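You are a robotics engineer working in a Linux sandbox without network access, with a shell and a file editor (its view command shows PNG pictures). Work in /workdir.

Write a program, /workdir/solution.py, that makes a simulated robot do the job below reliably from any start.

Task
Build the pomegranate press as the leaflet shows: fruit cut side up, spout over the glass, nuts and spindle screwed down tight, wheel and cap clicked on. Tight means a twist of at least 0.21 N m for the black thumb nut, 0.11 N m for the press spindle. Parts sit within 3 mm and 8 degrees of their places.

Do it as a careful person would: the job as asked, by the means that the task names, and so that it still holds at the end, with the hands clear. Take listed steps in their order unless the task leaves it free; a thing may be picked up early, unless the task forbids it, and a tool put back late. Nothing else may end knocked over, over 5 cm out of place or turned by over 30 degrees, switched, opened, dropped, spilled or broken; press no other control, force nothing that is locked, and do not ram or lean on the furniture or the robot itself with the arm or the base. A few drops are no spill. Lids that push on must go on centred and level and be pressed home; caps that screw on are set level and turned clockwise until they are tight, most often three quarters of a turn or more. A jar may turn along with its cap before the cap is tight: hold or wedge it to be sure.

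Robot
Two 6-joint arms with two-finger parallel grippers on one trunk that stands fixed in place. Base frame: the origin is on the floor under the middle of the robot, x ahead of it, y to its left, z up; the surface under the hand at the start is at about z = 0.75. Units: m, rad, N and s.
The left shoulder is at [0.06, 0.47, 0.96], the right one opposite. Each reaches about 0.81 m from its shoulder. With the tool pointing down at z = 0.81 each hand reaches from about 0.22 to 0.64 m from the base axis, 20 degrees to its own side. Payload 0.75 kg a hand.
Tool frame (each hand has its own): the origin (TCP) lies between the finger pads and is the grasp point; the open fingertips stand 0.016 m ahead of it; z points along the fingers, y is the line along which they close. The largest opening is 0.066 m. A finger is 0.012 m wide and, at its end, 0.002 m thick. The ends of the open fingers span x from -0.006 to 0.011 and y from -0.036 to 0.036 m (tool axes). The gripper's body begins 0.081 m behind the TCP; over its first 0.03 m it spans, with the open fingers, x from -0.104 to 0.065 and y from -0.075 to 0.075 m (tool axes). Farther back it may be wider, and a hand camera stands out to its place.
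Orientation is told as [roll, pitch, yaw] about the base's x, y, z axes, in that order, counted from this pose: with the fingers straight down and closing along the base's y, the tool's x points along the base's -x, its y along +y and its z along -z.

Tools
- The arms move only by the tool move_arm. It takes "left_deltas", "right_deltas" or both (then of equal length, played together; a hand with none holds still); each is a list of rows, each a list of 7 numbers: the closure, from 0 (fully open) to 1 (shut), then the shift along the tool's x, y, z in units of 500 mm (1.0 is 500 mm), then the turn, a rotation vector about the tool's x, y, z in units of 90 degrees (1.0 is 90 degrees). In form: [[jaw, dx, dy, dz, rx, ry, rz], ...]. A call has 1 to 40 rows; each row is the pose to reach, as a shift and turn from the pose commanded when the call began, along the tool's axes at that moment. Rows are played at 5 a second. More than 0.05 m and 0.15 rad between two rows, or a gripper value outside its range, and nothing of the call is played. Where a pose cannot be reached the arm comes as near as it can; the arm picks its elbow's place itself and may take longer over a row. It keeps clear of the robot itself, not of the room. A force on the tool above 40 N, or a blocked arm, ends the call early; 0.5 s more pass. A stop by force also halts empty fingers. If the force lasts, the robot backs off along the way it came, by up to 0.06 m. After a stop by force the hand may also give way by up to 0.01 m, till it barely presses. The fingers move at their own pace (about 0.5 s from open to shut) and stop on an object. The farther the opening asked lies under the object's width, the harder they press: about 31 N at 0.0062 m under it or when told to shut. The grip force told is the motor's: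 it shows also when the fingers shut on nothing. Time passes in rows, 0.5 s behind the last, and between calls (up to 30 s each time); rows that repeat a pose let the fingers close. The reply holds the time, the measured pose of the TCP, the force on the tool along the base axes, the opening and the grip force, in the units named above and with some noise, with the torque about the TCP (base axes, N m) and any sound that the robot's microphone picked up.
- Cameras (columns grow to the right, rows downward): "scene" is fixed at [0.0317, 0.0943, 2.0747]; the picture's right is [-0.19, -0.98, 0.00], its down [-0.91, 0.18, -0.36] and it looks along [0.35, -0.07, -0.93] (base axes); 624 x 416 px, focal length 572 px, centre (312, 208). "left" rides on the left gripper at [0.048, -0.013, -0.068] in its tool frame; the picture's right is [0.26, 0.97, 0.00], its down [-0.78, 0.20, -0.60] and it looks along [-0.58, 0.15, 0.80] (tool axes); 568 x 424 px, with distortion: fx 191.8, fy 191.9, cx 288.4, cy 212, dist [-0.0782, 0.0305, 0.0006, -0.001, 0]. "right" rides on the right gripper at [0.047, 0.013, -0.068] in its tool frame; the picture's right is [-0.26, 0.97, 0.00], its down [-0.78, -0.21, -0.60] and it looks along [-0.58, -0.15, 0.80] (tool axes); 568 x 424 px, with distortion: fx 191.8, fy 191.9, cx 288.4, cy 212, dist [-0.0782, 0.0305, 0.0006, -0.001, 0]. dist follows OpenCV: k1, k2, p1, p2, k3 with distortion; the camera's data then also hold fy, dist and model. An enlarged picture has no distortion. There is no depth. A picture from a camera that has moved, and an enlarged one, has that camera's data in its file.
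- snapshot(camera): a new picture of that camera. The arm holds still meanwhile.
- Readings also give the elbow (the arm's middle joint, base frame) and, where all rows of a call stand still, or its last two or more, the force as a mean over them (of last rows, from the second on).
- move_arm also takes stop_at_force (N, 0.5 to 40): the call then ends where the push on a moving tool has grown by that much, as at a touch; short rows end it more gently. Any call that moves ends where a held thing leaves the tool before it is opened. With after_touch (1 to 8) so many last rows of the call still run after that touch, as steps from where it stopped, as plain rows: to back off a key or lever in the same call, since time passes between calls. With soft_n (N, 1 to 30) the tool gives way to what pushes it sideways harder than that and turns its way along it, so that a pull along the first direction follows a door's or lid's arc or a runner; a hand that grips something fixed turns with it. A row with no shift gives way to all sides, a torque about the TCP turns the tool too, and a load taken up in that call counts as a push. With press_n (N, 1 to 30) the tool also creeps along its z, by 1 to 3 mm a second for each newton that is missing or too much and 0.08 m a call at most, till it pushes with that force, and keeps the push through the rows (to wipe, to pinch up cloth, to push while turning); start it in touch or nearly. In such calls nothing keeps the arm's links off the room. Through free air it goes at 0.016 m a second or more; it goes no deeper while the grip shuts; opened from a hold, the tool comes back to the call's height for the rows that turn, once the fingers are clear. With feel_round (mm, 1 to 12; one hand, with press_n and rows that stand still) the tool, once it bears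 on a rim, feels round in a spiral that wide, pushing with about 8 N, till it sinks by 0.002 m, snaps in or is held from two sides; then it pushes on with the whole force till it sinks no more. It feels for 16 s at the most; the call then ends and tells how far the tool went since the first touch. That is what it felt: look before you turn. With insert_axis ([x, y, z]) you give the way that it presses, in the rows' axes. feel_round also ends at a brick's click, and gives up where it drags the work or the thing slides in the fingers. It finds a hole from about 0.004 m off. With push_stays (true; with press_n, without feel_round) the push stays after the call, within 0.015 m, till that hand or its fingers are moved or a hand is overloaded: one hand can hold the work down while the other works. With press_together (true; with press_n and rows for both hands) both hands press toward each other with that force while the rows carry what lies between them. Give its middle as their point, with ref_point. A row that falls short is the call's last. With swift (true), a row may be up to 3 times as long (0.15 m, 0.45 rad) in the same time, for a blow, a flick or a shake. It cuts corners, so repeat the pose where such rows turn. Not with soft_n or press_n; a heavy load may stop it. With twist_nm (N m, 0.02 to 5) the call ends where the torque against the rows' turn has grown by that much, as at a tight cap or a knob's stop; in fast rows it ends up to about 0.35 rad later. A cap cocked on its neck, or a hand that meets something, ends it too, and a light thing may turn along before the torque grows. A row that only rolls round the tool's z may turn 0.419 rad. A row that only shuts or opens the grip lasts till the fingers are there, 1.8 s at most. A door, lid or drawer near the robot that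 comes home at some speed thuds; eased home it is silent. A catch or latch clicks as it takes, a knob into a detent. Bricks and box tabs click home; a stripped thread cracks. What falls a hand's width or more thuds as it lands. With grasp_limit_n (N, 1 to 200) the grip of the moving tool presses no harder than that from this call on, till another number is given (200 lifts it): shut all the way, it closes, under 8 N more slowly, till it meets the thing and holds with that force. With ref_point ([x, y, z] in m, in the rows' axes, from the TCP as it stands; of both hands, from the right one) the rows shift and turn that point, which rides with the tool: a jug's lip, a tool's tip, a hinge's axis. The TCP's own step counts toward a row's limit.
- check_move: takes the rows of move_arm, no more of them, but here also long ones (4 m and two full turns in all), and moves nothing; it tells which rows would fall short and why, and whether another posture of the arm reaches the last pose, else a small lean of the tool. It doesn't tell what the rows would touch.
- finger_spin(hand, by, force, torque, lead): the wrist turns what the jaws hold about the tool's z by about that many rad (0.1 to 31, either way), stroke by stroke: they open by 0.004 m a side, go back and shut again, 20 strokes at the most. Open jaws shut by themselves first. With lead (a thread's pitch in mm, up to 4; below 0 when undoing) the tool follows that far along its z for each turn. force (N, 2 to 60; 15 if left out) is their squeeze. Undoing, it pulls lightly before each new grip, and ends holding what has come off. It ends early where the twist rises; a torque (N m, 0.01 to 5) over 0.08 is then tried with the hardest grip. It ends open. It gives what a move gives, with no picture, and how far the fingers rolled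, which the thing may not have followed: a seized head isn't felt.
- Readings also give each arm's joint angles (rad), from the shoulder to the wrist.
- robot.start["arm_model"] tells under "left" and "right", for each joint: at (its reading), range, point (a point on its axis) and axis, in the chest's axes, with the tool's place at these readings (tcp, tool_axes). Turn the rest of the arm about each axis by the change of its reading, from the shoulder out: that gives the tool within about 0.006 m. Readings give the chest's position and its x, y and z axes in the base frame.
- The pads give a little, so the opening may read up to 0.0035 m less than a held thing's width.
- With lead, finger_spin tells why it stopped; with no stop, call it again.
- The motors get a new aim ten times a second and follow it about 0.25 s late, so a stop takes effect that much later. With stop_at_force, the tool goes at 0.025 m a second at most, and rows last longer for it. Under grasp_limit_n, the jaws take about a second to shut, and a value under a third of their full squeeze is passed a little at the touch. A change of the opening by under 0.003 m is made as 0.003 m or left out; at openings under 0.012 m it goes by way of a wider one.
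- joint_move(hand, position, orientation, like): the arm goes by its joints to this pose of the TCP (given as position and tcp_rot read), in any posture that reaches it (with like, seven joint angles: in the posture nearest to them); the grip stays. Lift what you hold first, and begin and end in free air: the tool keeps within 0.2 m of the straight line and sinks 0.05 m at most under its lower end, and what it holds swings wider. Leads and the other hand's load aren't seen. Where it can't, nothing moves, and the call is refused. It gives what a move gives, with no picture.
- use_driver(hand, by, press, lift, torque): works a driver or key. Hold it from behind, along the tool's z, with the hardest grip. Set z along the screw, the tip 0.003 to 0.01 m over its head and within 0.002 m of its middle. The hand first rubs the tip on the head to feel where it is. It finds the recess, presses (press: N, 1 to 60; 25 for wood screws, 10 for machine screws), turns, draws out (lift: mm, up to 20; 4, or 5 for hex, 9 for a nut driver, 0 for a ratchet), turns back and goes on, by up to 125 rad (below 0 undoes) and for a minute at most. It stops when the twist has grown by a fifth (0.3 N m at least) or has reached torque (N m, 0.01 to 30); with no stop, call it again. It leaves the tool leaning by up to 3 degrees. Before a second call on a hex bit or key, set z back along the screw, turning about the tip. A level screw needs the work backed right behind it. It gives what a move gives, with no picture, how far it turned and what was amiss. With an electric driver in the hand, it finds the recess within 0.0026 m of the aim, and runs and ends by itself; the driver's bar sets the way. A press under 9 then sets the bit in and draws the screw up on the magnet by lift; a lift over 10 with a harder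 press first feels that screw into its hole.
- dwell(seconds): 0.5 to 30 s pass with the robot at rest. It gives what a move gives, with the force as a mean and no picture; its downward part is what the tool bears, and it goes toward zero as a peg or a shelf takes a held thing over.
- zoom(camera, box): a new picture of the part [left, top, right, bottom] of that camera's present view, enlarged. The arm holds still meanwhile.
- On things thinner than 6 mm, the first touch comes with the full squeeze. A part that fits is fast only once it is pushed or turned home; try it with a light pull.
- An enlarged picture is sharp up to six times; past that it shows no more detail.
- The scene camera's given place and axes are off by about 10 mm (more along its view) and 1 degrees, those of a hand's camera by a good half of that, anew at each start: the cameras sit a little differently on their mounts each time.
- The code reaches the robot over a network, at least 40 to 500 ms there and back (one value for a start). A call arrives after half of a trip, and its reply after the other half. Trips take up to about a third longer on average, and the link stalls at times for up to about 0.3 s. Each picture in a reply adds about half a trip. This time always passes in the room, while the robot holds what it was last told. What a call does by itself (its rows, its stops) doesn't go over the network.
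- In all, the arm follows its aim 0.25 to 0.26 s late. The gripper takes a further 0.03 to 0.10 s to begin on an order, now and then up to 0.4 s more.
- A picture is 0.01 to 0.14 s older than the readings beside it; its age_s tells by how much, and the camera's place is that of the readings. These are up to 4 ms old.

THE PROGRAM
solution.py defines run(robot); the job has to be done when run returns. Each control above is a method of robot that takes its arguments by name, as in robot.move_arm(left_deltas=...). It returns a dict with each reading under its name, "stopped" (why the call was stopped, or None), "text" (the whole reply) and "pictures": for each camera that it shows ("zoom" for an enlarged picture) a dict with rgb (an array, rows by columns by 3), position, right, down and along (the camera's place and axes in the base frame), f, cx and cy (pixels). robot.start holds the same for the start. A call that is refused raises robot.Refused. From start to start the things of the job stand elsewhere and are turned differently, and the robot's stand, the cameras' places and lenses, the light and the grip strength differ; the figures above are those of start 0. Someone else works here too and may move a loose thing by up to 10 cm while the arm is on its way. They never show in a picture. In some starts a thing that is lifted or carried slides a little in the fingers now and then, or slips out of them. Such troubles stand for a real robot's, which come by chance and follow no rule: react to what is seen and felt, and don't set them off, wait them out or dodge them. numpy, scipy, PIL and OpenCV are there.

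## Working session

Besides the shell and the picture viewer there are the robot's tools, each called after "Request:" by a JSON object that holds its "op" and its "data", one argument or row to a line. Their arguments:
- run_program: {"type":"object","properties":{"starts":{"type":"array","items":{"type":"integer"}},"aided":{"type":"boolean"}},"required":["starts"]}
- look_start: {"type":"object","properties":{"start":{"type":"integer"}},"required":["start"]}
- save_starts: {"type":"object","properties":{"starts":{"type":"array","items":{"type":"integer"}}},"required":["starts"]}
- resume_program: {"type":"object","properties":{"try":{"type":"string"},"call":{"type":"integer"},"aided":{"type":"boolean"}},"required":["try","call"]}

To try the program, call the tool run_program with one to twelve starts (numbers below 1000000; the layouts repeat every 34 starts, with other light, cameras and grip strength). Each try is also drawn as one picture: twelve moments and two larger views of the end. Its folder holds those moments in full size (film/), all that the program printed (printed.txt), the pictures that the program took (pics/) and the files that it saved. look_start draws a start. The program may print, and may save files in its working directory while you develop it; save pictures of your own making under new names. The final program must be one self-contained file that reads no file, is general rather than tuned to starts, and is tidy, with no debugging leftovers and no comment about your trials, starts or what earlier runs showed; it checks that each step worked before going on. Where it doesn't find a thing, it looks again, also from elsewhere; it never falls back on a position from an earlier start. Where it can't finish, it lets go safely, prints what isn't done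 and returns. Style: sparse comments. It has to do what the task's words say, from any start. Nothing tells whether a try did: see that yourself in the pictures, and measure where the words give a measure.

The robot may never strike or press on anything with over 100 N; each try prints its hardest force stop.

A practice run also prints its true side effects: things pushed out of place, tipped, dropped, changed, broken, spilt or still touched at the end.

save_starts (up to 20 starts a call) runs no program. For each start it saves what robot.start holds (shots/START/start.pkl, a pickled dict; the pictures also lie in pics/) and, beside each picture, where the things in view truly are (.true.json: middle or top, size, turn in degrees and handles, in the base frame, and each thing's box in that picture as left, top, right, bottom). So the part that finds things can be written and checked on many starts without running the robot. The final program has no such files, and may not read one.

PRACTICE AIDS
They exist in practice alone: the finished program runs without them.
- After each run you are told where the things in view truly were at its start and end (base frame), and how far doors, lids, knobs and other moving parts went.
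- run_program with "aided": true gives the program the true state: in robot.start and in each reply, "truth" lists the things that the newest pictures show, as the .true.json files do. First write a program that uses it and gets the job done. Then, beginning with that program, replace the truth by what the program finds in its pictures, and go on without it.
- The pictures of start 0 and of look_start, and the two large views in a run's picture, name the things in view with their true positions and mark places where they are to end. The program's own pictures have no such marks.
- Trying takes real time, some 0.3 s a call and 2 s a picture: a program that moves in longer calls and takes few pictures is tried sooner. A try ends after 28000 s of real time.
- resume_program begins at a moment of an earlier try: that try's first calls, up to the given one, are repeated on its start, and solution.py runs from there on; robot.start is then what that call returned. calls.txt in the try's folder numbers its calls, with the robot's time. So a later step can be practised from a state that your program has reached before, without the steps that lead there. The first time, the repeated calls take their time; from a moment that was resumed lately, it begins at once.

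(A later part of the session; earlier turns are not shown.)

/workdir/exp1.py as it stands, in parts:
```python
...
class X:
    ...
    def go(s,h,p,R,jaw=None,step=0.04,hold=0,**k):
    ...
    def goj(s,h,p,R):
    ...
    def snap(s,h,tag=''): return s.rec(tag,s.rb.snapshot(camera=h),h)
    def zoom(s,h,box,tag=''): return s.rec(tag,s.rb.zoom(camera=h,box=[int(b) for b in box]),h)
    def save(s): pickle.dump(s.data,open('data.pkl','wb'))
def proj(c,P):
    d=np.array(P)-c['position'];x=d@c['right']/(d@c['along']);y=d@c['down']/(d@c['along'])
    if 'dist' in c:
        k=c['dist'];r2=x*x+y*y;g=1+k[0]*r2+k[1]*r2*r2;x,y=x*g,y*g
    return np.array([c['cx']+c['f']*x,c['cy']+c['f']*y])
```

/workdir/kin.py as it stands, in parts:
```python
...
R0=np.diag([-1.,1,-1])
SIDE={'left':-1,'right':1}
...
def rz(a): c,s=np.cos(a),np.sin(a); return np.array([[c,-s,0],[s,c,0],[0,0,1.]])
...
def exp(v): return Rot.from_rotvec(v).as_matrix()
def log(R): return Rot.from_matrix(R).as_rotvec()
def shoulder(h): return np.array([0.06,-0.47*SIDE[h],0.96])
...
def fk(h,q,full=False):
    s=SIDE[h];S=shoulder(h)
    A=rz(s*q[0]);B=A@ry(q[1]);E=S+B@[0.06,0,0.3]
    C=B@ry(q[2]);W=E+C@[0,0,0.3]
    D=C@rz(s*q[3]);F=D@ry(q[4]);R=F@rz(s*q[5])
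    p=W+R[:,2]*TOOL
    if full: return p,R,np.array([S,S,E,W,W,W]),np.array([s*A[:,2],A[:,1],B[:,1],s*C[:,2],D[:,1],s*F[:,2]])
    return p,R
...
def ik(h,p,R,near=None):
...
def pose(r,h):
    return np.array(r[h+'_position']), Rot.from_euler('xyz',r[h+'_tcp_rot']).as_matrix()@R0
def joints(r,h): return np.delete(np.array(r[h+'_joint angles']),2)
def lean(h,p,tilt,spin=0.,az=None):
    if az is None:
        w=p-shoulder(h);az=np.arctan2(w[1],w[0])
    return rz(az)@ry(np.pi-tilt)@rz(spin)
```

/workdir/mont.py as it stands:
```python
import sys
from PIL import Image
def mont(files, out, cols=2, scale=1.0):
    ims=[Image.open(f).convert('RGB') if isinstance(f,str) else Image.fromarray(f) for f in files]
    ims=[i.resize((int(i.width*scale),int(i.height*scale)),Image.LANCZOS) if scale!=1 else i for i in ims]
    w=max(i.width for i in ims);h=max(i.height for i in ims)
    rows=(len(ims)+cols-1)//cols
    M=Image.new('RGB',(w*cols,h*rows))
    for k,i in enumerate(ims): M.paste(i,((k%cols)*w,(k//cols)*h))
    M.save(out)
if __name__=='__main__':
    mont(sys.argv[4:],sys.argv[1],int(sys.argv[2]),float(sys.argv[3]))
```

```bash
cd /workdir; cat > fitarm.py <<'EOF'
import pickle,sys,numpy as np
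from kin import *
from scipy.optimize import least_squares
np.set_printoptions(precision=2,suppress=True,linewidth=200)
def grav(h,q):
    p,R,pts,ax=fk(h,q,True)
    ms=[(0.8,pts[1]*0.35+pts[2]*0.65,1),(0.8,(pts[2]+pts[3])/2,2),(0.9,pts[3]+R[:,2]*0.07-R[:,0]*0.015,5)]
    return np.array([sum(m*np.cross(c-pts[j],[0,0,-9.81])@ax[j] for m,c,k in ms if k>=j) for j in range(6)])
def load(run):
    V=[v for v in pickle.load(open(run+'/sfm.pkl','rb')) if v['n']>100]
    for v in V:
        h=v['h'];p,R=pose(v['r'],h);v['q']=ik(h,p,R,joints(v['r'],h));v['qc']=ik(h,*v['cmd'][h],v['q']);v['g']=grav(h,v['q'])
        v['mp']=R.T@(v['P0']-p);v['mR']=R.T@v['R0']
    return V
def fit(V,terms,verbose=True):
    M={h:(np.mean([v['mp'] for v in V if v['h']==h],0),Rot.from_matrix([v['mR'] for v in V if v['h']==h]).mean().as_matrix()) for h in SIDE}
    nt=len(terms)*6+6
    def res(x,prior=True):
        out=[];G=exp(x[3:6])
        for v in V:
            h=v['h'];y=x[7+(h=='right')*nt:][:nt];q=v['q'].copy();tp=np.zeros(3);tr=np.zeros(3);bp=np.zeros(3);br=np.zeros(3)
            for k,t in enumerate(terms):
                a=y[6+6*k:12+6*k]
                if t=='off': q+=a
                if t=='sag': q+=a*v['g']
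                if t=='back': q+=a*np.sign(v['qc']-v['q']-v['g']*0)
                if t=='gsign': q+=a*np.tanh(v['g']/0.05)
                if t=='gain': q+=a*v['q']
                if t=='sin': q+=a*np.sin(v['q'])
                if t=='cos': q+=a*np.cos(v['q'])
                if t=='base': bp,br=a[:3],a[3:]
            p,R=fk(h,q);p=shoulder(h)+bp+exp(br)@(p-shoulder(h));R=exp(br)@R
            P=p+R@(M[h][0]+y[:3]);Q=R@exp(y[3:6])@M[h][1]
            c=np.array([0.5,0,0.8])
            out.append(np.r_[(G@(v['P']-c)*(1+x[6])+c+x[:3]-P)*1e3,log(G@v['R']@Q.T)*300])
        out=np.array(out)
        return np.r_[out.ravel(),x*3] if prior else out
    s=least_squares(res,np.zeros(7+2*nt),loss='soft_l1',f_scale=0.7);r=res(s.x,False)
    print(terms,'rms mm',np.sqrt((r[:,:3]**2).mean(0)),'deg',np.sqrt((r[:,3:]**2).mean(0))/300*57.3,'med',np.median(np.abs(r),0))
    if verbose:
        print('  glob',s.x[:7]*1e3)
        for k,h in enumerate(SIDE):
            for t,a in zip(['mount']+terms,s.x[7+k*nt:][:nt].reshape(-1,6)): print('  ',h,t,a*1e3)
    return r,s.x
if __name__=='__main__':
    V=load(sys.argv[1])
    for terms in (['off'],['off','sag'],['off','sag','back'],['off','sag','gsign'],['off','sag','base'],['off','sag','sin','cos']):
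        fit(V,terms,terms!=['off'])
EOF
python3 fitarm.py runs/005_start0
```

```text
['off'] rms mm [0.32 0.37 0.52] deg [0.06 0.08 0.06] med [0.2  0.17 0.34 0.22 0.25 0.22]
['off', 'sag'] rms mm [0.33 0.36 0.49] deg [0.06 0.07 0.05] med [0.22 0.17 0.24 0.21 0.23 0.18]
  glob [  0.72  -7.3   -0.69   4.66  -4.37 -36.35 -11.49]
   left mount [-0.02 -0.65  3.22 -2.44 -3.72 39.28]
   left off [ 22.31   3.71  16.33 -33.54  -1.43 -39.24]
   left sag [ 0.    0.01 -7.14  2.51  4.98 10.87]
   right mount [-11.36   0.36   9.95   9.76   2.86  20.55]
   right off [-13.48   3.54  12.55   5.67  48.87  20.72]
   right sag [ 0.   -0.23 -5.47 -2.61 10.28 -5.75]
['off', 'sag', 'back'] rms mm [0.32 0.37 0.49] deg [0.06 0.07 0.04] med [0.21 0.18 0.21 0.2  0.23 0.14]
  glob [  0.61  -7.26  -0.64   4.73  -4.26 -36.22 -11.47]
   left mount [-0.05 -0.68  3.21 -2.33 -4.11 39.2 ]
   left off [ 22.39   3.3   19.16 -33.29  -1.   -39.17]
   left sag [-0.    0.05 -7.88  4.4   5.33  1.89]
   left back [ 0.15 -0.08 -0.12  0.45  0.11  0.61]
   right mount [-11.34   0.36   9.91   9.73   2.84  20.53]
   right off [-13.38   3.25  13.02   2.89  48.92  20.7 ]
   right sag [ 0.   -0.2  -5.57 -2.47 10.87 -6.27]
   right back [ 0.04 -0.06 -0.01  2.89  0.23 -0.06]
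['off', 'sag', 'gsign'] rms mm [0.33 0.36 0.48] deg [0.06 0.07 0.05] med [0.22 0.19 0.23 0.19 0.19 0.19]
  glob [  0.7   -7.15  -0.12   5.17  -4.73 -36.25 -11.8 ]
   left mount [-0.11 -0.68  3.15 -2.55 -4.03 39.09]
   left off [ 22.67   1.8    6.84 -34.07  -1.38 -39.06]
   left sag [  0.     0.01  -6.77   4.6   -0.52 -36.46]
   left gsign [-0.    1.8   6.84 -0.03  2.6   3.28]
   right mount [-11.39   0.35   9.92   9.85   2.75  20.57]
   right off [-13.34   1.63   5.71   5.79  48.9   20.74]
   right sag [-0.   -0.25 -5.32  2.16  7.2  -5.36]
   right gsign [-0.    1.63  5.71 -0.84  0.87 -0.22]
['off', 'sag', 'base'] rms mm [0.33 0.35 0.48] deg [0.05 0.07 0.05] med [0.22 0.17 0.22 0.19 0.17 0.17]
  glob [  0.95   2.41   1.28  26.47  -8.66 -19.2  -12.52]
   left mount [-0.03 -0.52  3.2  -2.68 -4.04 39.45]
   left off [  2.36  -0.57   9.7  -33.83  -1.52 -39.42]
   left sag [-0.   -0.09 -5.7  -4.89  2.   15.96]
   left base [-8.99 -1.59 10.16 26.43  0.28 -2.36]
   right mount [-11.26   0.36   9.47   9.72   2.85  20.46]
   right off [ 1.75 -0.11 17.43  6.64 49.76 20.62]
   right sag [ 0.   -0.16 -6.69 -5.91 10.23 -4.94]
   right base [  8.04  -0.82 -11.45  19.42  -3.94   1.75]
['off', 'sag', 'sin', 'cos'] rms mm [0.33 0.33 0.48] deg [0.06 0.07 0.04] med [0.21 0.15 0.23 0.19 0.22 0.13]
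  glob [  0.89  -7.66  -0.14   4.56  -4.68 -36.75  -9.98]
   left mount [ 0.06 -0.56  3.01 -2.7  -4.03 39.17]
   left off [ 20.83 -15.09  54.4  -33.28   0.84 -39.14]
   left sag [ -0.     9.05 -20.6    3.73  14.13  -8.67]
   left sin [  1.72 -60.1   13.18   0.34  -0.58   0.84]
   left cos [  0.91 -29.11  -0.87  -0.21  -3.05  -0.4 ]
   right mount [-11.32   0.36   9.95   9.93   2.41  20.44]
   right off [-16.75 -13.48  25.33   2.35  49.91  20.61]
   right sag [ 0.    1.91 -8.86  0.11 14.67 -3.13]
   right sin [ 3.6  -8.63  0.42  1.19  1.27  1.2 ]
   right cos [ 0.5   2.98 -2.4   3.21 -1.94  0.71]
```

```bash
cd /workdir; cat > t.py <<'EOF'
from fitarm import *
for s in (7,14):
    V=load(f'runs/005_start{s}')
    for terms in (['off'],['off','sag'],['off','sag','back']):
        fit(V,terms,terms==['off','sag'])
# command vs reading
for s in (0,7,14):
    V=load(f'runs/005_start{s}')
    for h in SIDE:
        W=[v for v in V if v['h']==h]
        E=np.array([v['qc']-v['q'] for v in W]);G=np.array([v['g'] for v in W]);Q=np.array([v['q'] for v in W]);dq=np.sign(np.diff(Q,axis=0))
        o=[]
        for j in range(6):
            A=np.c_[dq[:,j],G[1:,j],np.ones(len(dq))];c=np.linalg.lstsq(A,E[1:,j],rcond=None)[0];o.append(np.r_[c*1e3,np.std(A@c-E[1:,j])*1e3])
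        print(s,h,'fric',np.array(o)[:,0],'grav',np.array(o)[:,1],'const',np.array(o)[:,2],'res',np.array(o)[:,3])
EOF
python3 t.py
```

```text
['off'] rms mm [0.61 0.46 0.63] deg [0.09 0.09 0.09] med [0.38 0.2  0.39 0.32 0.33 0.19]
['off', 'sag'] rms mm [0.6  0.43 0.61] deg [0.08 0.08 0.09] med [0.34 0.19 0.28 0.25 0.21 0.26]
  glob [-4.67 -4.51 -1.67  0.67 29.57  1.96 -2.33]
   left mount [-0.51 -4.5  -2.    1.17 -2.99  2.18]
   left off [ -8.03  -0.74   8.97  49.84 -28.25  -1.96]
   left sag [ -0.    -0.1   -2.85 -10.82   2.77   0.54]
   right mount [-5.71 -4.82  1.23  1.79 -7.18 -1.3 ]
   right off [-38.    -0.31   0.84  74.61  22.51  -1.45]
   right sag [-0.    0.14 -1.76 -9.8  -2.86  9.69]
['off', 'sag', 'back'] rms mm [0.61 0.43 0.6 ] deg [0.07 0.07 0.09] med [0.3  0.19 0.25 0.29 0.19 0.19]
['off'] rms mm [0.45 0.31 0.47] deg [0.07 0.09 0.06] med [0.2  0.15 0.24 0.25 0.24 0.19]
['off', 'sag'] rms mm [0.46 0.32 0.43] deg [0.06 0.08 0.05] med [0.2  0.17 0.22 0.2  0.22 0.19]
  glob [  6.9  -10.63   0.5  -16.24 -18.45 -20.7  -19.73]
   left mount [-12.19   0.27  13.34  -8.3    0.95  33.05]
   left off [  7.96   9.55   1.18 -15.   -19.94 -32.91]
   left sag [ 0.   -0.27 -1.01 -4.32 -5.42 -0.26]
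   right mount [-2.46  3.33 -3.8   1.64  4.76 -5.91]
   right off [  0.43  -0.65  20.76  -6.86 -16.32  -5.71]
   right sag [ 0.    0.13 -4.6   6.68  5.07  9.14]
['off', 'sag', 'back'] rms mm [0.47 0.31 0.43] deg [0.06 0.08 0.05] med [0.2  0.16 0.19 0.2  0.23 0.19]
0 left fric [-0.41 10.41  3.61  1.39  1.24  2.74] grav [  0.    -2.79 -11.47  14.45  -6.19  -7.54] const [ 1.38 19.76 39.45 -4.09  2.82  2.52] res [2.05 5.21 6.68 3.7  4.62 2.13]
0 right fric [ 0.48 11.4   0.06  1.67  1.01  3.8 ] grav [  0.    -4.   -50.39  21.3  -18.38 -59.04] const [ -1.77  18.07 200.47   9.12  -1.7   -1.92] res [2.98 6.92 9.57 3.58 7.23 4.49]
7 left fric [ 1.82 13.62  1.13  4.47  2.23  3.74] grav [  0.    -6.16 -58.85  25.59 -10.21 -32.43] const [ -0.    39.63 231.43  -2.9   -2.56   0.86] res [ 3.77  5.7  12.67  3.43  8.11  5.5 ]
7 right fric [ 2.18 12.28  4.18  2.5   2.32  3.86] grav [  0.    -3.16   8.51  17.91 -16.11 -36.97] const [  0.25  14.88 -32.87   0.05  -0.28   1.18] res [2.95 3.46 5.3  2.74 4.87 3.93]
14 left fric [ 0.29 11.19  5.35  1.6   2.26  2.91] grav [   0.     -1.89  -21.8    32.1    -3.87 -103.21] const [ 0.93  7.24 86.55 -5.11 -0.96  3.04] res [2.61 8.93 7.01 4.83 4.89 3.25]
14 right fric [ 1.47 13.03  4.03  2.73  1.87  2.64] grav [  0.    -4.68 -15.56  13.67  -7.59 -32.62] const [ 0.3  23.88 64.66  0.42 -3.83 -1.63] res [2.31 6.15 5.57 2.96 4.46 3.55]
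```

```bash
cd /workdir; cat >> exp1.py <<'EOF'
def both(x,T,step=0.02,hold=1,**k):
    n=max(int(max(np.linalg.norm(T[h][0]-x.cmd[h][0])/step,np.linalg.norm(log(x.cmd[h][1].T@T[h][1]))/0.13))+1 for h in T)
    a={}
    for h,(p,R) in T.items():
        p0,Q=x.cmd[h];d=Q.T@(p-p0);rv=log(Q.T@R)
        a[h+'_deltas']=[[x.jaw[h],*(d*min(i+1,n)/n/0.5),*(rv*min(i+1,n)/n/(np.pi/2))] for i in range(n+hold)];x.cmd[h]=(p,R)
    x.r=x.rb.move_arm(**a,**k)
    if x.r['stopped']: print('STOP',x.r['stopped'])
def show(x,h,tag=''):
    p,R=pose(x.r,h);print(tag,h,np.round(p,4),'err',np.round((x.cmd[h][0]-p)*1e3,1),'F',x.r[h+'_contact_force'],x.r[h+'_torque'],'w',x.r[h+'_grip_width'],x.r[h+'_grasp_force'],[l for l in x.r['text'].split('\n') if not l.startswith(('left','right','chest','time'))])
EOF
cat > solution.py <<'EOF'
import sys; sys.path.insert(0,'/workdir')
from exp1 import *
OFF={'left':np.array([-8,-0.7,9-11,50,-28,0])*1e-3,'right':np.array([-38,0,-5,75,22,0])*1e-3}
def run(robot):
    x=X(robot)
    b=robot.start['truth'][0];c=np.array(b['centre']);a=np.radians(b['yaw'])
    ex=rz(a)[:,0];ey=rz(a)[:,1]
    def cor(h,p,R): return fk(h,ik(h,p,R)-OFF[h])
    rod={'left':c+ey*0.025-ex*0.074,'right':c+ey*0.025+ex*0.074}
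    R={'left':lean('left',c,0.9,az=-1.0),'right':lean('right',c,0.9,az=0.55)}
    for h in ('left','right'):
        rod[h][2]=0.9
        x.goj(h,*cor(h,rod[h]-R[h][:,2]*0.06+[0,0,0.09],R[h]))
        x.go(h,*cor(h,rod[h]-R[h][:,2]*0.06,R[h]))
        x.go(h,*cor(h,rod[h],R[h]),step=0.02); show(x,h)
        x.snap(h)
        x.go(h,*x.cmd[h],jaw=1,hold=3); show(x,h)
    x.snap('scene')
    for i in range(1,8):
        both(x,{h:cor(h,rod[h]-[0.01*i,0,0],R[h]) for h in rod},step=0.005)
        for h in rod: show(x,h,i)
    x.snap('scene')
    for h in rod:
        x.go(h,*x.cmd[h],jaw=0,hold=3)
        x.go(h,x.cmd[h][0]-R[h][:,2]*0.08,x.cmd[h][1])
    x.snap('scene')
EOF
```

```text
(no output)
```

Request:
{"op": "run_program", "data": {
  "starts": [7],
  "aided": true
}}

```text
start 7: the program ran to its end; ended at 40 s after 24 calls; force stops 0; side effects: none; picture: runs/006_start7/film.png
truly, at the start (base frame, m): red press base middle [0.52, -0.002, 0.846], turned -100.0 degrees; small juice glass middle [0.301, 0.086, 0.771], turned -47.0 degrees; small steel strainer middle [0.323, 0.193, 0.761], turned 118.0 degrees; steel juice pan middle [0.567, 0.191, 0.76], turned -84.0 degrees; white drain disc middle [0.475, 0.332, 0.754], turned 150.0 degrees; pomegranate half middle [0.431, 0.174, 0.763], turned 177.0 degrees; perforated press basket middle [0.631, 0.346, 0.775], turned -38.0 degrees; black press plate middle [0.33, 0.294, 0.765], turned -58.0 degrees; red crossbar middle [0.437, -0.22, 0.763], turned -74.0 degrees; press column middle [0.593, -0.172, 0.83], turned -75.0 degrees; brass washer middle [0.545, -0.2, 0.77], turned -75.0 degrees; press column middle [0.607, -0.225, 0.83], turned -75.0 degrees; brass washer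 middle [0.561, -0.258, 0.77], turned -75.0 degrees; black thumb nut middle [0.33, -0.038, 0.758], turned 44.0 degrees; black thumb nut middle [0.322, -0.218, 0.758], turned -102.0 degrees; press spindle middle [0.683, -0.321, 0.766], turned -14.0 degrees
truly, at the end (base frame, m): red press base middle [0.462, -0.002, 0.846], turned -99.0 degrees; small juice glass middle [0.301, 0.086, 0.771], turned -47.0 degrees; small steel strainer middle [0.323, 0.193, 0.761], turned 118.0 degrees; steel juice pan middle [0.567, 0.191, 0.76], turned -84.0 degrees; white drain disc middle [0.475, 0.332, 0.754], turned 150.0 degrees; pomegranate half middle [0.431, 0.174, 0.763], turned 177.0 degrees; perforated press basket middle [0.631, 0.346, 0.775], turned -38.0 degrees; black press plate middle [0.33, 0.294, 0.765], turned -58.0 degrees; red crossbar middle [0.437, -0.22, 0.763], turned -74.0 degrees; press column middle [0.593, -0.172, 0.83], turned -75.0 degrees; brass washer middle [0.545, -0.2, 0.77], turned -75.0 degrees; press column middle [0.607, -0.225, 0.83], turned -75.0 degrees; brass washer middle [0.561, -0.258, 0.77], turned -75.0 degrees; black thumb nut middle [0.33, -0.038, 0.758], turned 44.0 degrees; press spindle middle [0.683, -0.321, 0.766], turned -14.0 degrees; black hand wheel middle [0.325, -0.32, 0.76], turned -152.0 degrees
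 left [0.5469 0.0651 0.8941] err [ 1.8 -1.   0.2] F [-7.2, 3.4, 0.9] [-0.07, 0.12, -0.11] w 0.0659 0.0 []
 left [0.5483 0.0653 0.8943] err [ 0.4 -1.2 -0. ] F [-8.7, 6.3, 1.7] [-0.05, -0.12, 0.1] w 0.0077 28.1 []
 right [ 0.5147 -0.0611  0.9008] err [1.6 2.2 0.6] F [-3.4, -4.1, 1.6] [-0.09, 0.06, -0.1] w 0.0659 0.1 []
 right [ 0.5193 -0.0644  0.9008] err [-3.   5.5  0.6] F [-6.1, -7.5, 2.8] [-0.11, 0.03, -0.08] w 0.0077 28.0 []
1 left [0.5472 0.065  0.8946] err [-8.6 -1.1 -0.1] F [16.4, -9.2, 0.3] [-0.01, 0.02, -0.14] w 0.0077 28.2 []
1 right [ 0.5178 -0.0637  0.9008] err [-12.    4.7   0.3] F [12.5, 10.2, 0.0] [-0.13, -0.01, -0.08] w 0.0077 28.0 []
2 left [0.5366 0.0656 0.8947] err [-8.1 -1.9  0.1] F [15.5, -9.5, -1.1] [-0.02, 0.04, -0.15] w 0.0078 27.9 []
2 right [ 0.5078 -0.0639  0.9003] err [-12.3   4.7   0.6] F [12.4, 8.6, 0.8] [0.24, -0.04, 0.14] w 0.0077 28.4 []
3 left [0.5281 0.0656 0.895 ] err [-9.7 -2.1  0. ] F [13.6, -8.8, -0.5] [-0.03, -0.05, -0.14] w 0.0077 27.7 []
3 right [ 0.4984 -0.0643  0.9004] err [-13.2   4.9   0.3] F [15.0, 10.4, -0.9] [0.16, -0.02, 0.02] w 0.0077 27.5 []
4 left [0.5172 0.0655 0.8949] err [-8.9 -2.2  0.4] F [14.4, -8.4, -1.4] [-0.02, 0.05, -0.13] w 0.0077 28.3 []
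4 right [ 0.4864 -0.0651  0.8997] err [-11.5   5.4   0.9] F [12.8, 7.4, 0.4] [0.35, 0.03, 0.15] w 0.0077 27.8 []
5 left [0.5072 0.0655 0.895 ] err [-9.  -2.4  0.6] F [14.2, -9.5, -1.5] [-0.04, -0.06, 0.03] w 0.0076 28.1 []
5 right [ 0.4761 -0.0657  0.8996] err [-11.4   5.7   0.8] F [12.0, 8.5, -0.1] [0.21, 0.02, 0.13] w 0.0077 28.1 []
6 left [0.4976 0.0658 0.8951] err [-9.4 -2.9  0.8] F [13.4, -8.8, -1.6] [-0.09, 0.07, -0.11] w 0.0076 28.1 []
6 right [ 0.4661 -0.0662  0.899 ] err [-11.6   6.    1.3] F [12.2, 8.1, 0.1] [0.19, 0.02, 0.09] w 0.0077 28.2 []
7 left [0.4878 0.0667 0.8952] err [-9.7 -4.   1. ] F [12.7, -8.3, -2.0] [-0.1, 0.02, -0.16] w 0.0076 28.5 []
7 right [ 0.4571 -0.066   0.8992] err [-12.8   5.5   1.1] F [12.4, 8.6, 0.8] [0.33, 0.13, 0.08] w 0.0077 27.8 []
```

```bash
cd /workdir; d=$(ls -d runs/* | tail -1); cat $d/printed.txt | head -8;  python3 mont.py v/a.png 3 1 $(ls $d/pics/*.png | tail -5)
```

```text
 left [0.5469 0.0651 0.8941] err [ 1.8 -1.   0.2] F [-7.2, 3.4, 0.9] [-0.07, 0.12, -0.11] w 0.0659 0.0 []
 left [0.5483 0.0653 0.8943] err [ 0.4 -1.2 -0. ] F [-8.7, 6.3, 1.7] [-0.05, -0.12, 0.1] w 0.0077 28.1 []
 right [ 0.5147 -0.0611  0.9008] err [1.6 2.2 0.6] F [-3.4, -4.1, 1.6] [-0.09, 0.06, -0.1] w 0.0659 0.1 []
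 right [ 0.5193 -0.0644  0.9008] err [-3.   5.5  0.6] F [-6.1, -7.5, 2.8] [-0.11, 0.03, -0.08] w 0.0077 28.0 []
1 left [0.5472 0.065  0.8946] err [-8.6 -1.1 -0.1] F [16.4, -9.2, 0.3] [-0.01, 0.02, -0.14] w 0.0077 28.2 []
1 right [ 0.5178 -0.0637  0.9008] err [-12.    4.7   0.3] F [12.5, 10.2, 0.0] [-0.13, -0.01, -0.08] w 0.0077 28.0 []
2 left [0.5366 0.0656 0.8947] err [-8.1 -1.9  0.1] F [15.5, -9.5, -1.1] [-0.02, 0.04, -0.15] w 0.0078 27.9 []
2 right [ 0.5078 -0.0639  0.9003] err [-12.3   4.7   0.6] F [12.4, 8.6, 0.8] [0.24, -0.04, 0.14] w 0.0077 28.4 []
```

View /workdir/v/a.png

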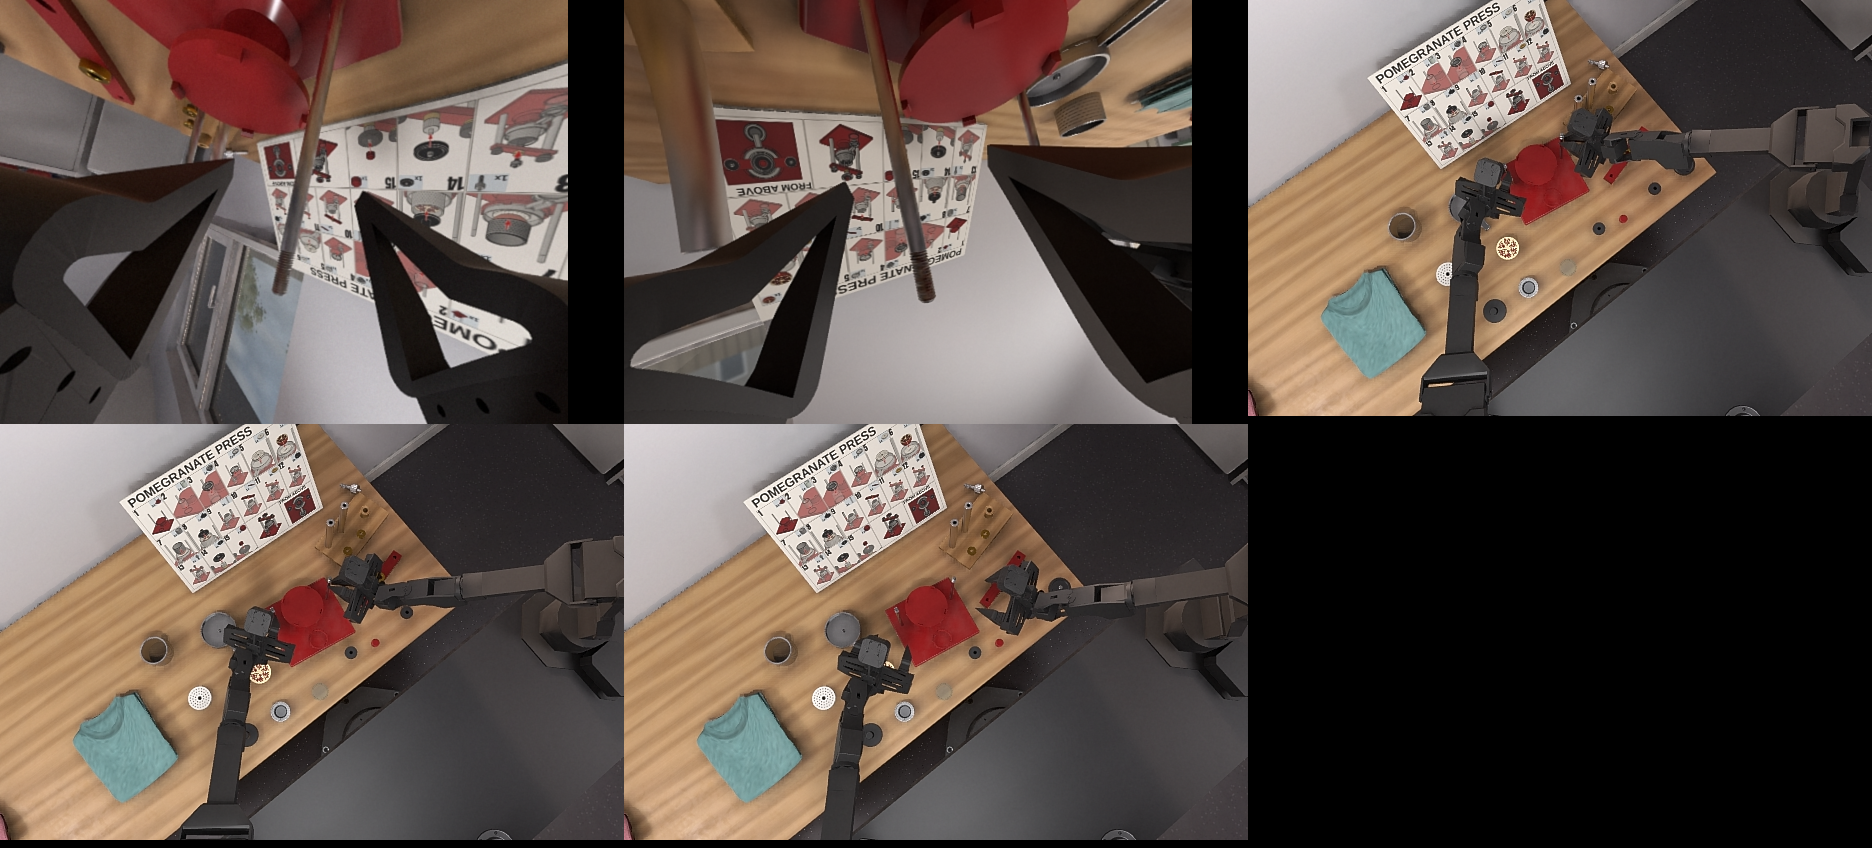

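```bash
cd /workdir
cat > solution.py <<'EOF'
import sys; sys.path.insert(0,'/workdir')
from exp1 import *
np.set_printoptions(precision=1,suppress=True,linewidth=200)
def run(robot):
    x=X(robot)
    x.goj('right',[0.15,-0.6,1.05],R0)
    h='left';L=[]
    def meas():
        p,R=pose(x.r,h);return ik(h,p,R,joints(x.r,h))
    rng=np.random.default_rng(0)
    for P,tilt in (([0.4,0.3,0.9],0.0),([0.4,0.05,1.0],0.4),([0.62,0.3,0.9],0.5)):
        x.goj(h,[0.4,0.3,1.0],lean(h,np.array([0.4,0.3,1]),0.))
        x.goj(h,P,lean(h,np.array(P),tilt))
        q0=ik(h,*x.cmd[h])
        L.append((x.r['time_s'],q0,meas(),x.r[h+'_contact_force'],x.r[h+'_torque']))
        for k in range(3):
            x.r=robot.dwell(seconds=0.5);L.append((x.r['time_s'],q0,meas(),x.r[h+'_contact_force'],x.r[h+'_torque']))
        for s in list(range(0,40,4))+list(range(40,-40,-4))+list(range(-40,1,4))+[0]*2:
            q=q0+s*1e-3*np.array([.5,1,-1.3,1,1,1])
            x.go(h,*fk(h,q));L.append((x.r['time_s'],q,meas(),x.r[h+'_contact_force'],x.r[h+'_torque']))
        for k in range(25):
            q=q0+rng.normal(size=6)*0.02*np.array([.5,1,1.3,1,1,1])
            x.go(h,*fk(h,q));L.append((x.r['time_s'],q,meas(),x.r[h+'_contact_force'],x.r[h+'_torque']))
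            if k%3==0: x.r=robot.dwell(seconds=1.0);L.append((x.r['time_s'],q,meas(),x.r[h+'_contact_force'],x.r[h+'_torque']))
    pickle.dump(L,open('fric.pkl','wb'))
    x.goj(h,[0.4,0.3,1.05],lean(h,np.array([0.4,0.3,1]),0.))
    c=x.snap('scene')
    P=np.array([0.62,0.35,1.05]);v=P-[0.1,0,0]-c['position'];v/=np.linalg.norm(v)
    z=np.array([1.,0,0]);z-=v*(z@v);z/=np.linalg.norm(z)
    for k,(xx,jaw) in enumerate(((v,0),(v,1),(np.cross(v,z),1))):
        R=np.stack([xx,np.cross(z,xx),z],1)
        x.jaw[h]=jaw;x.goj(h,P,R);x.r=robot.dwell(seconds=1)
        u=proj(c,P-z*0.1);w=c['f']*0.19
        x.zoom('scene',[u[0]-w,u[1]-w/1.5,u[0]+w,u[1]+w/1.5],'g')
    x.save()
EOF
```

```text
(no output)
```

Request:
{"op": "run_program", "data": {
  "starts": [14]
}}

```text
start 14: the program ran to its end; ended at 284 s after 258 calls; force stops 0; side effects: none; picture: runs/007_start14/film.png
truly, at the start (base frame, m): red press base middle [0.536, -0.002, 0.846], turned -95.0 degrees; small juice glass middle [0.381, 0.086, 0.771], turned -56.0 degrees; small steel strainer middle [0.342, -0.023, 0.761], turned 73.0 degrees; steel juice pan middle [0.543, 0.205, 0.76], turned -82.0 degrees; white drain disc middle [0.313, 0.176, 0.754], turned 91.0 degrees; pomegranate half middle [0.328, 0.357, 0.763], turned -114.0 degrees; perforated press basket middle [0.601, 0.342, 0.775], turned -169.0 degrees; black press plate middle [0.502, 0.357, 0.765], turned 13.0 degrees; red crossbar middle [0.418, -0.233, 0.763], turned -90.0 degrees; press column middle [0.536, -0.18, 0.83], turned -92.0 degrees; brass washer middle [0.483, -0.194, 0.77], turned -92.0 degrees; press column middle [0.535, -0.235, 0.83], turned -92.0 degrees; brass washer middle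 [0.481, -0.254, 0.77], turned -92.0 degrees; black thumb nut middle [0.358, -0.193, 0.758], turned 117.0 degrees; black thumb nut middle [0.299, -0.203, 0.758], turned 178.0 degrees; press spindle middle [0.65, -0.168, 0.762], turned 142.0 degrees
truly, at the end (base frame, m): red press base middle [0.536, -0.002, 0.846], turned -95.0 degrees; small juice glass middle [0.381, 0.086, 0.771], turned -56.0 degrees; small steel strainer middle [0.342, -0.023, 0.761], turned 73.0 degrees; steel juice pan middle [0.543, 0.205, 0.76], turned -82.0 degrees; white drain disc middle [0.313, 0.176, 0.754], turned 91.0 degrees; pomegranate half middle [0.328, 0.357, 0.763], turned -114.0 degrees; perforated press basket middle [0.601, 0.342, 0.775], turned -169.0 degrees; black press plate middle [0.502, 0.357, 0.765], turned 13.0 degrees; red crossbar middle [0.418, -0.233, 0.763], turned -90.0 degrees; press column middle [0.536, -0.18, 0.83], turned -92.0 degrees; brass washer middle [0.483, -0.194, 0.77], turned -92.0 degrees; press column middle [0.535, -0.235, 0.83], turned -92.0 degrees; brass washer middle [0.481, -0.254, 0.77], turned -92.0 degrees; black thumb nut middle [0.358, -0.193, 0.758], turned 117.0 degrees; black thumb nut middle [0.299, -0.203, 0.758], turned 178.0 degrees; press spindle middle [0.65, -0.168, 0.762], turned 142.0 degrees
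```

```bash
cd /workdir; d=$(ls -d runs/* | tail -1); cat $d/printed.txt | head -8;  python3 mont.py v/a.png 3 1 $(ls $d/pics/*.png | tail -3); cat > plot.py <<'EOF'
import numpy as np,cv2
def plots(S,out,cols=3,w=500,h=300):
    rows=(len(S)+cols-1)//cols;im=np.full((rows*h,cols*w,3),255,np.uint8);C=[(200,0,0),(0,0,220),(0,150,0),(0,140,200),(150,0,150),(0,0,0)]
    for k,(t,series) in enumerate(S):
        ox,oy=k%cols*w,k//cols*h;X=np.concatenate([s[0] for s in series]);Y=np.concatenate([s[1] for s in series])
        x0,x1,y0,y1=X.min(),X.max()+1e-9,Y.min(),Y.max()+1e-9
        f=lambda x,y:(int(ox+45+(x-x0)/(x1-x0)*(w-55)),int(oy+h-20-(y-y0)/(y1-y0)*(h-40)))
        if y0<0<y1: cv2.line(im,f(x0,0),f(x1,0),(200,200,200))
        for c,s in zip(C,series):
            P=[f(a,b) for a,b in zip(s[0],s[1])]
            if len(s)<3: cv2.polylines(im,[np.array(P)],False,c,1,cv2.LINE_AA)
            for p in P: cv2.circle(im,p,2,c,-1)
        for s,p in((t,(ox+50,oy+14)),('%.3g'%y1,(ox,oy+25)),('%.3g'%y0,(ox,oy+h-20)),('%.3g'%x0,(ox+45,oy+h-4)),('%.3g'%x1,(ox+w-50,oy+h-4))): cv2.putText(im,s,p,0,0.42,(0,0,0),1,cv2.LINE_AA)
    cv2.imwrite(out,im)
EOF
python3 - <<EOF
import pickle,numpy as np
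from plot import plots
L=pickle.load(open('$d/fric.pkl','rb'));C=np.array([l[1] for l in L]);M=np.array([l[2] for l in L]);n=np.arange(len(L))
plots([('j%d cmd-meas mrad'%j,[(n,(C-M)[:,j]*1e3)]) for j in range(6)],'v/b.png',2,900,260)
EOF
```

```text
(no output)
```

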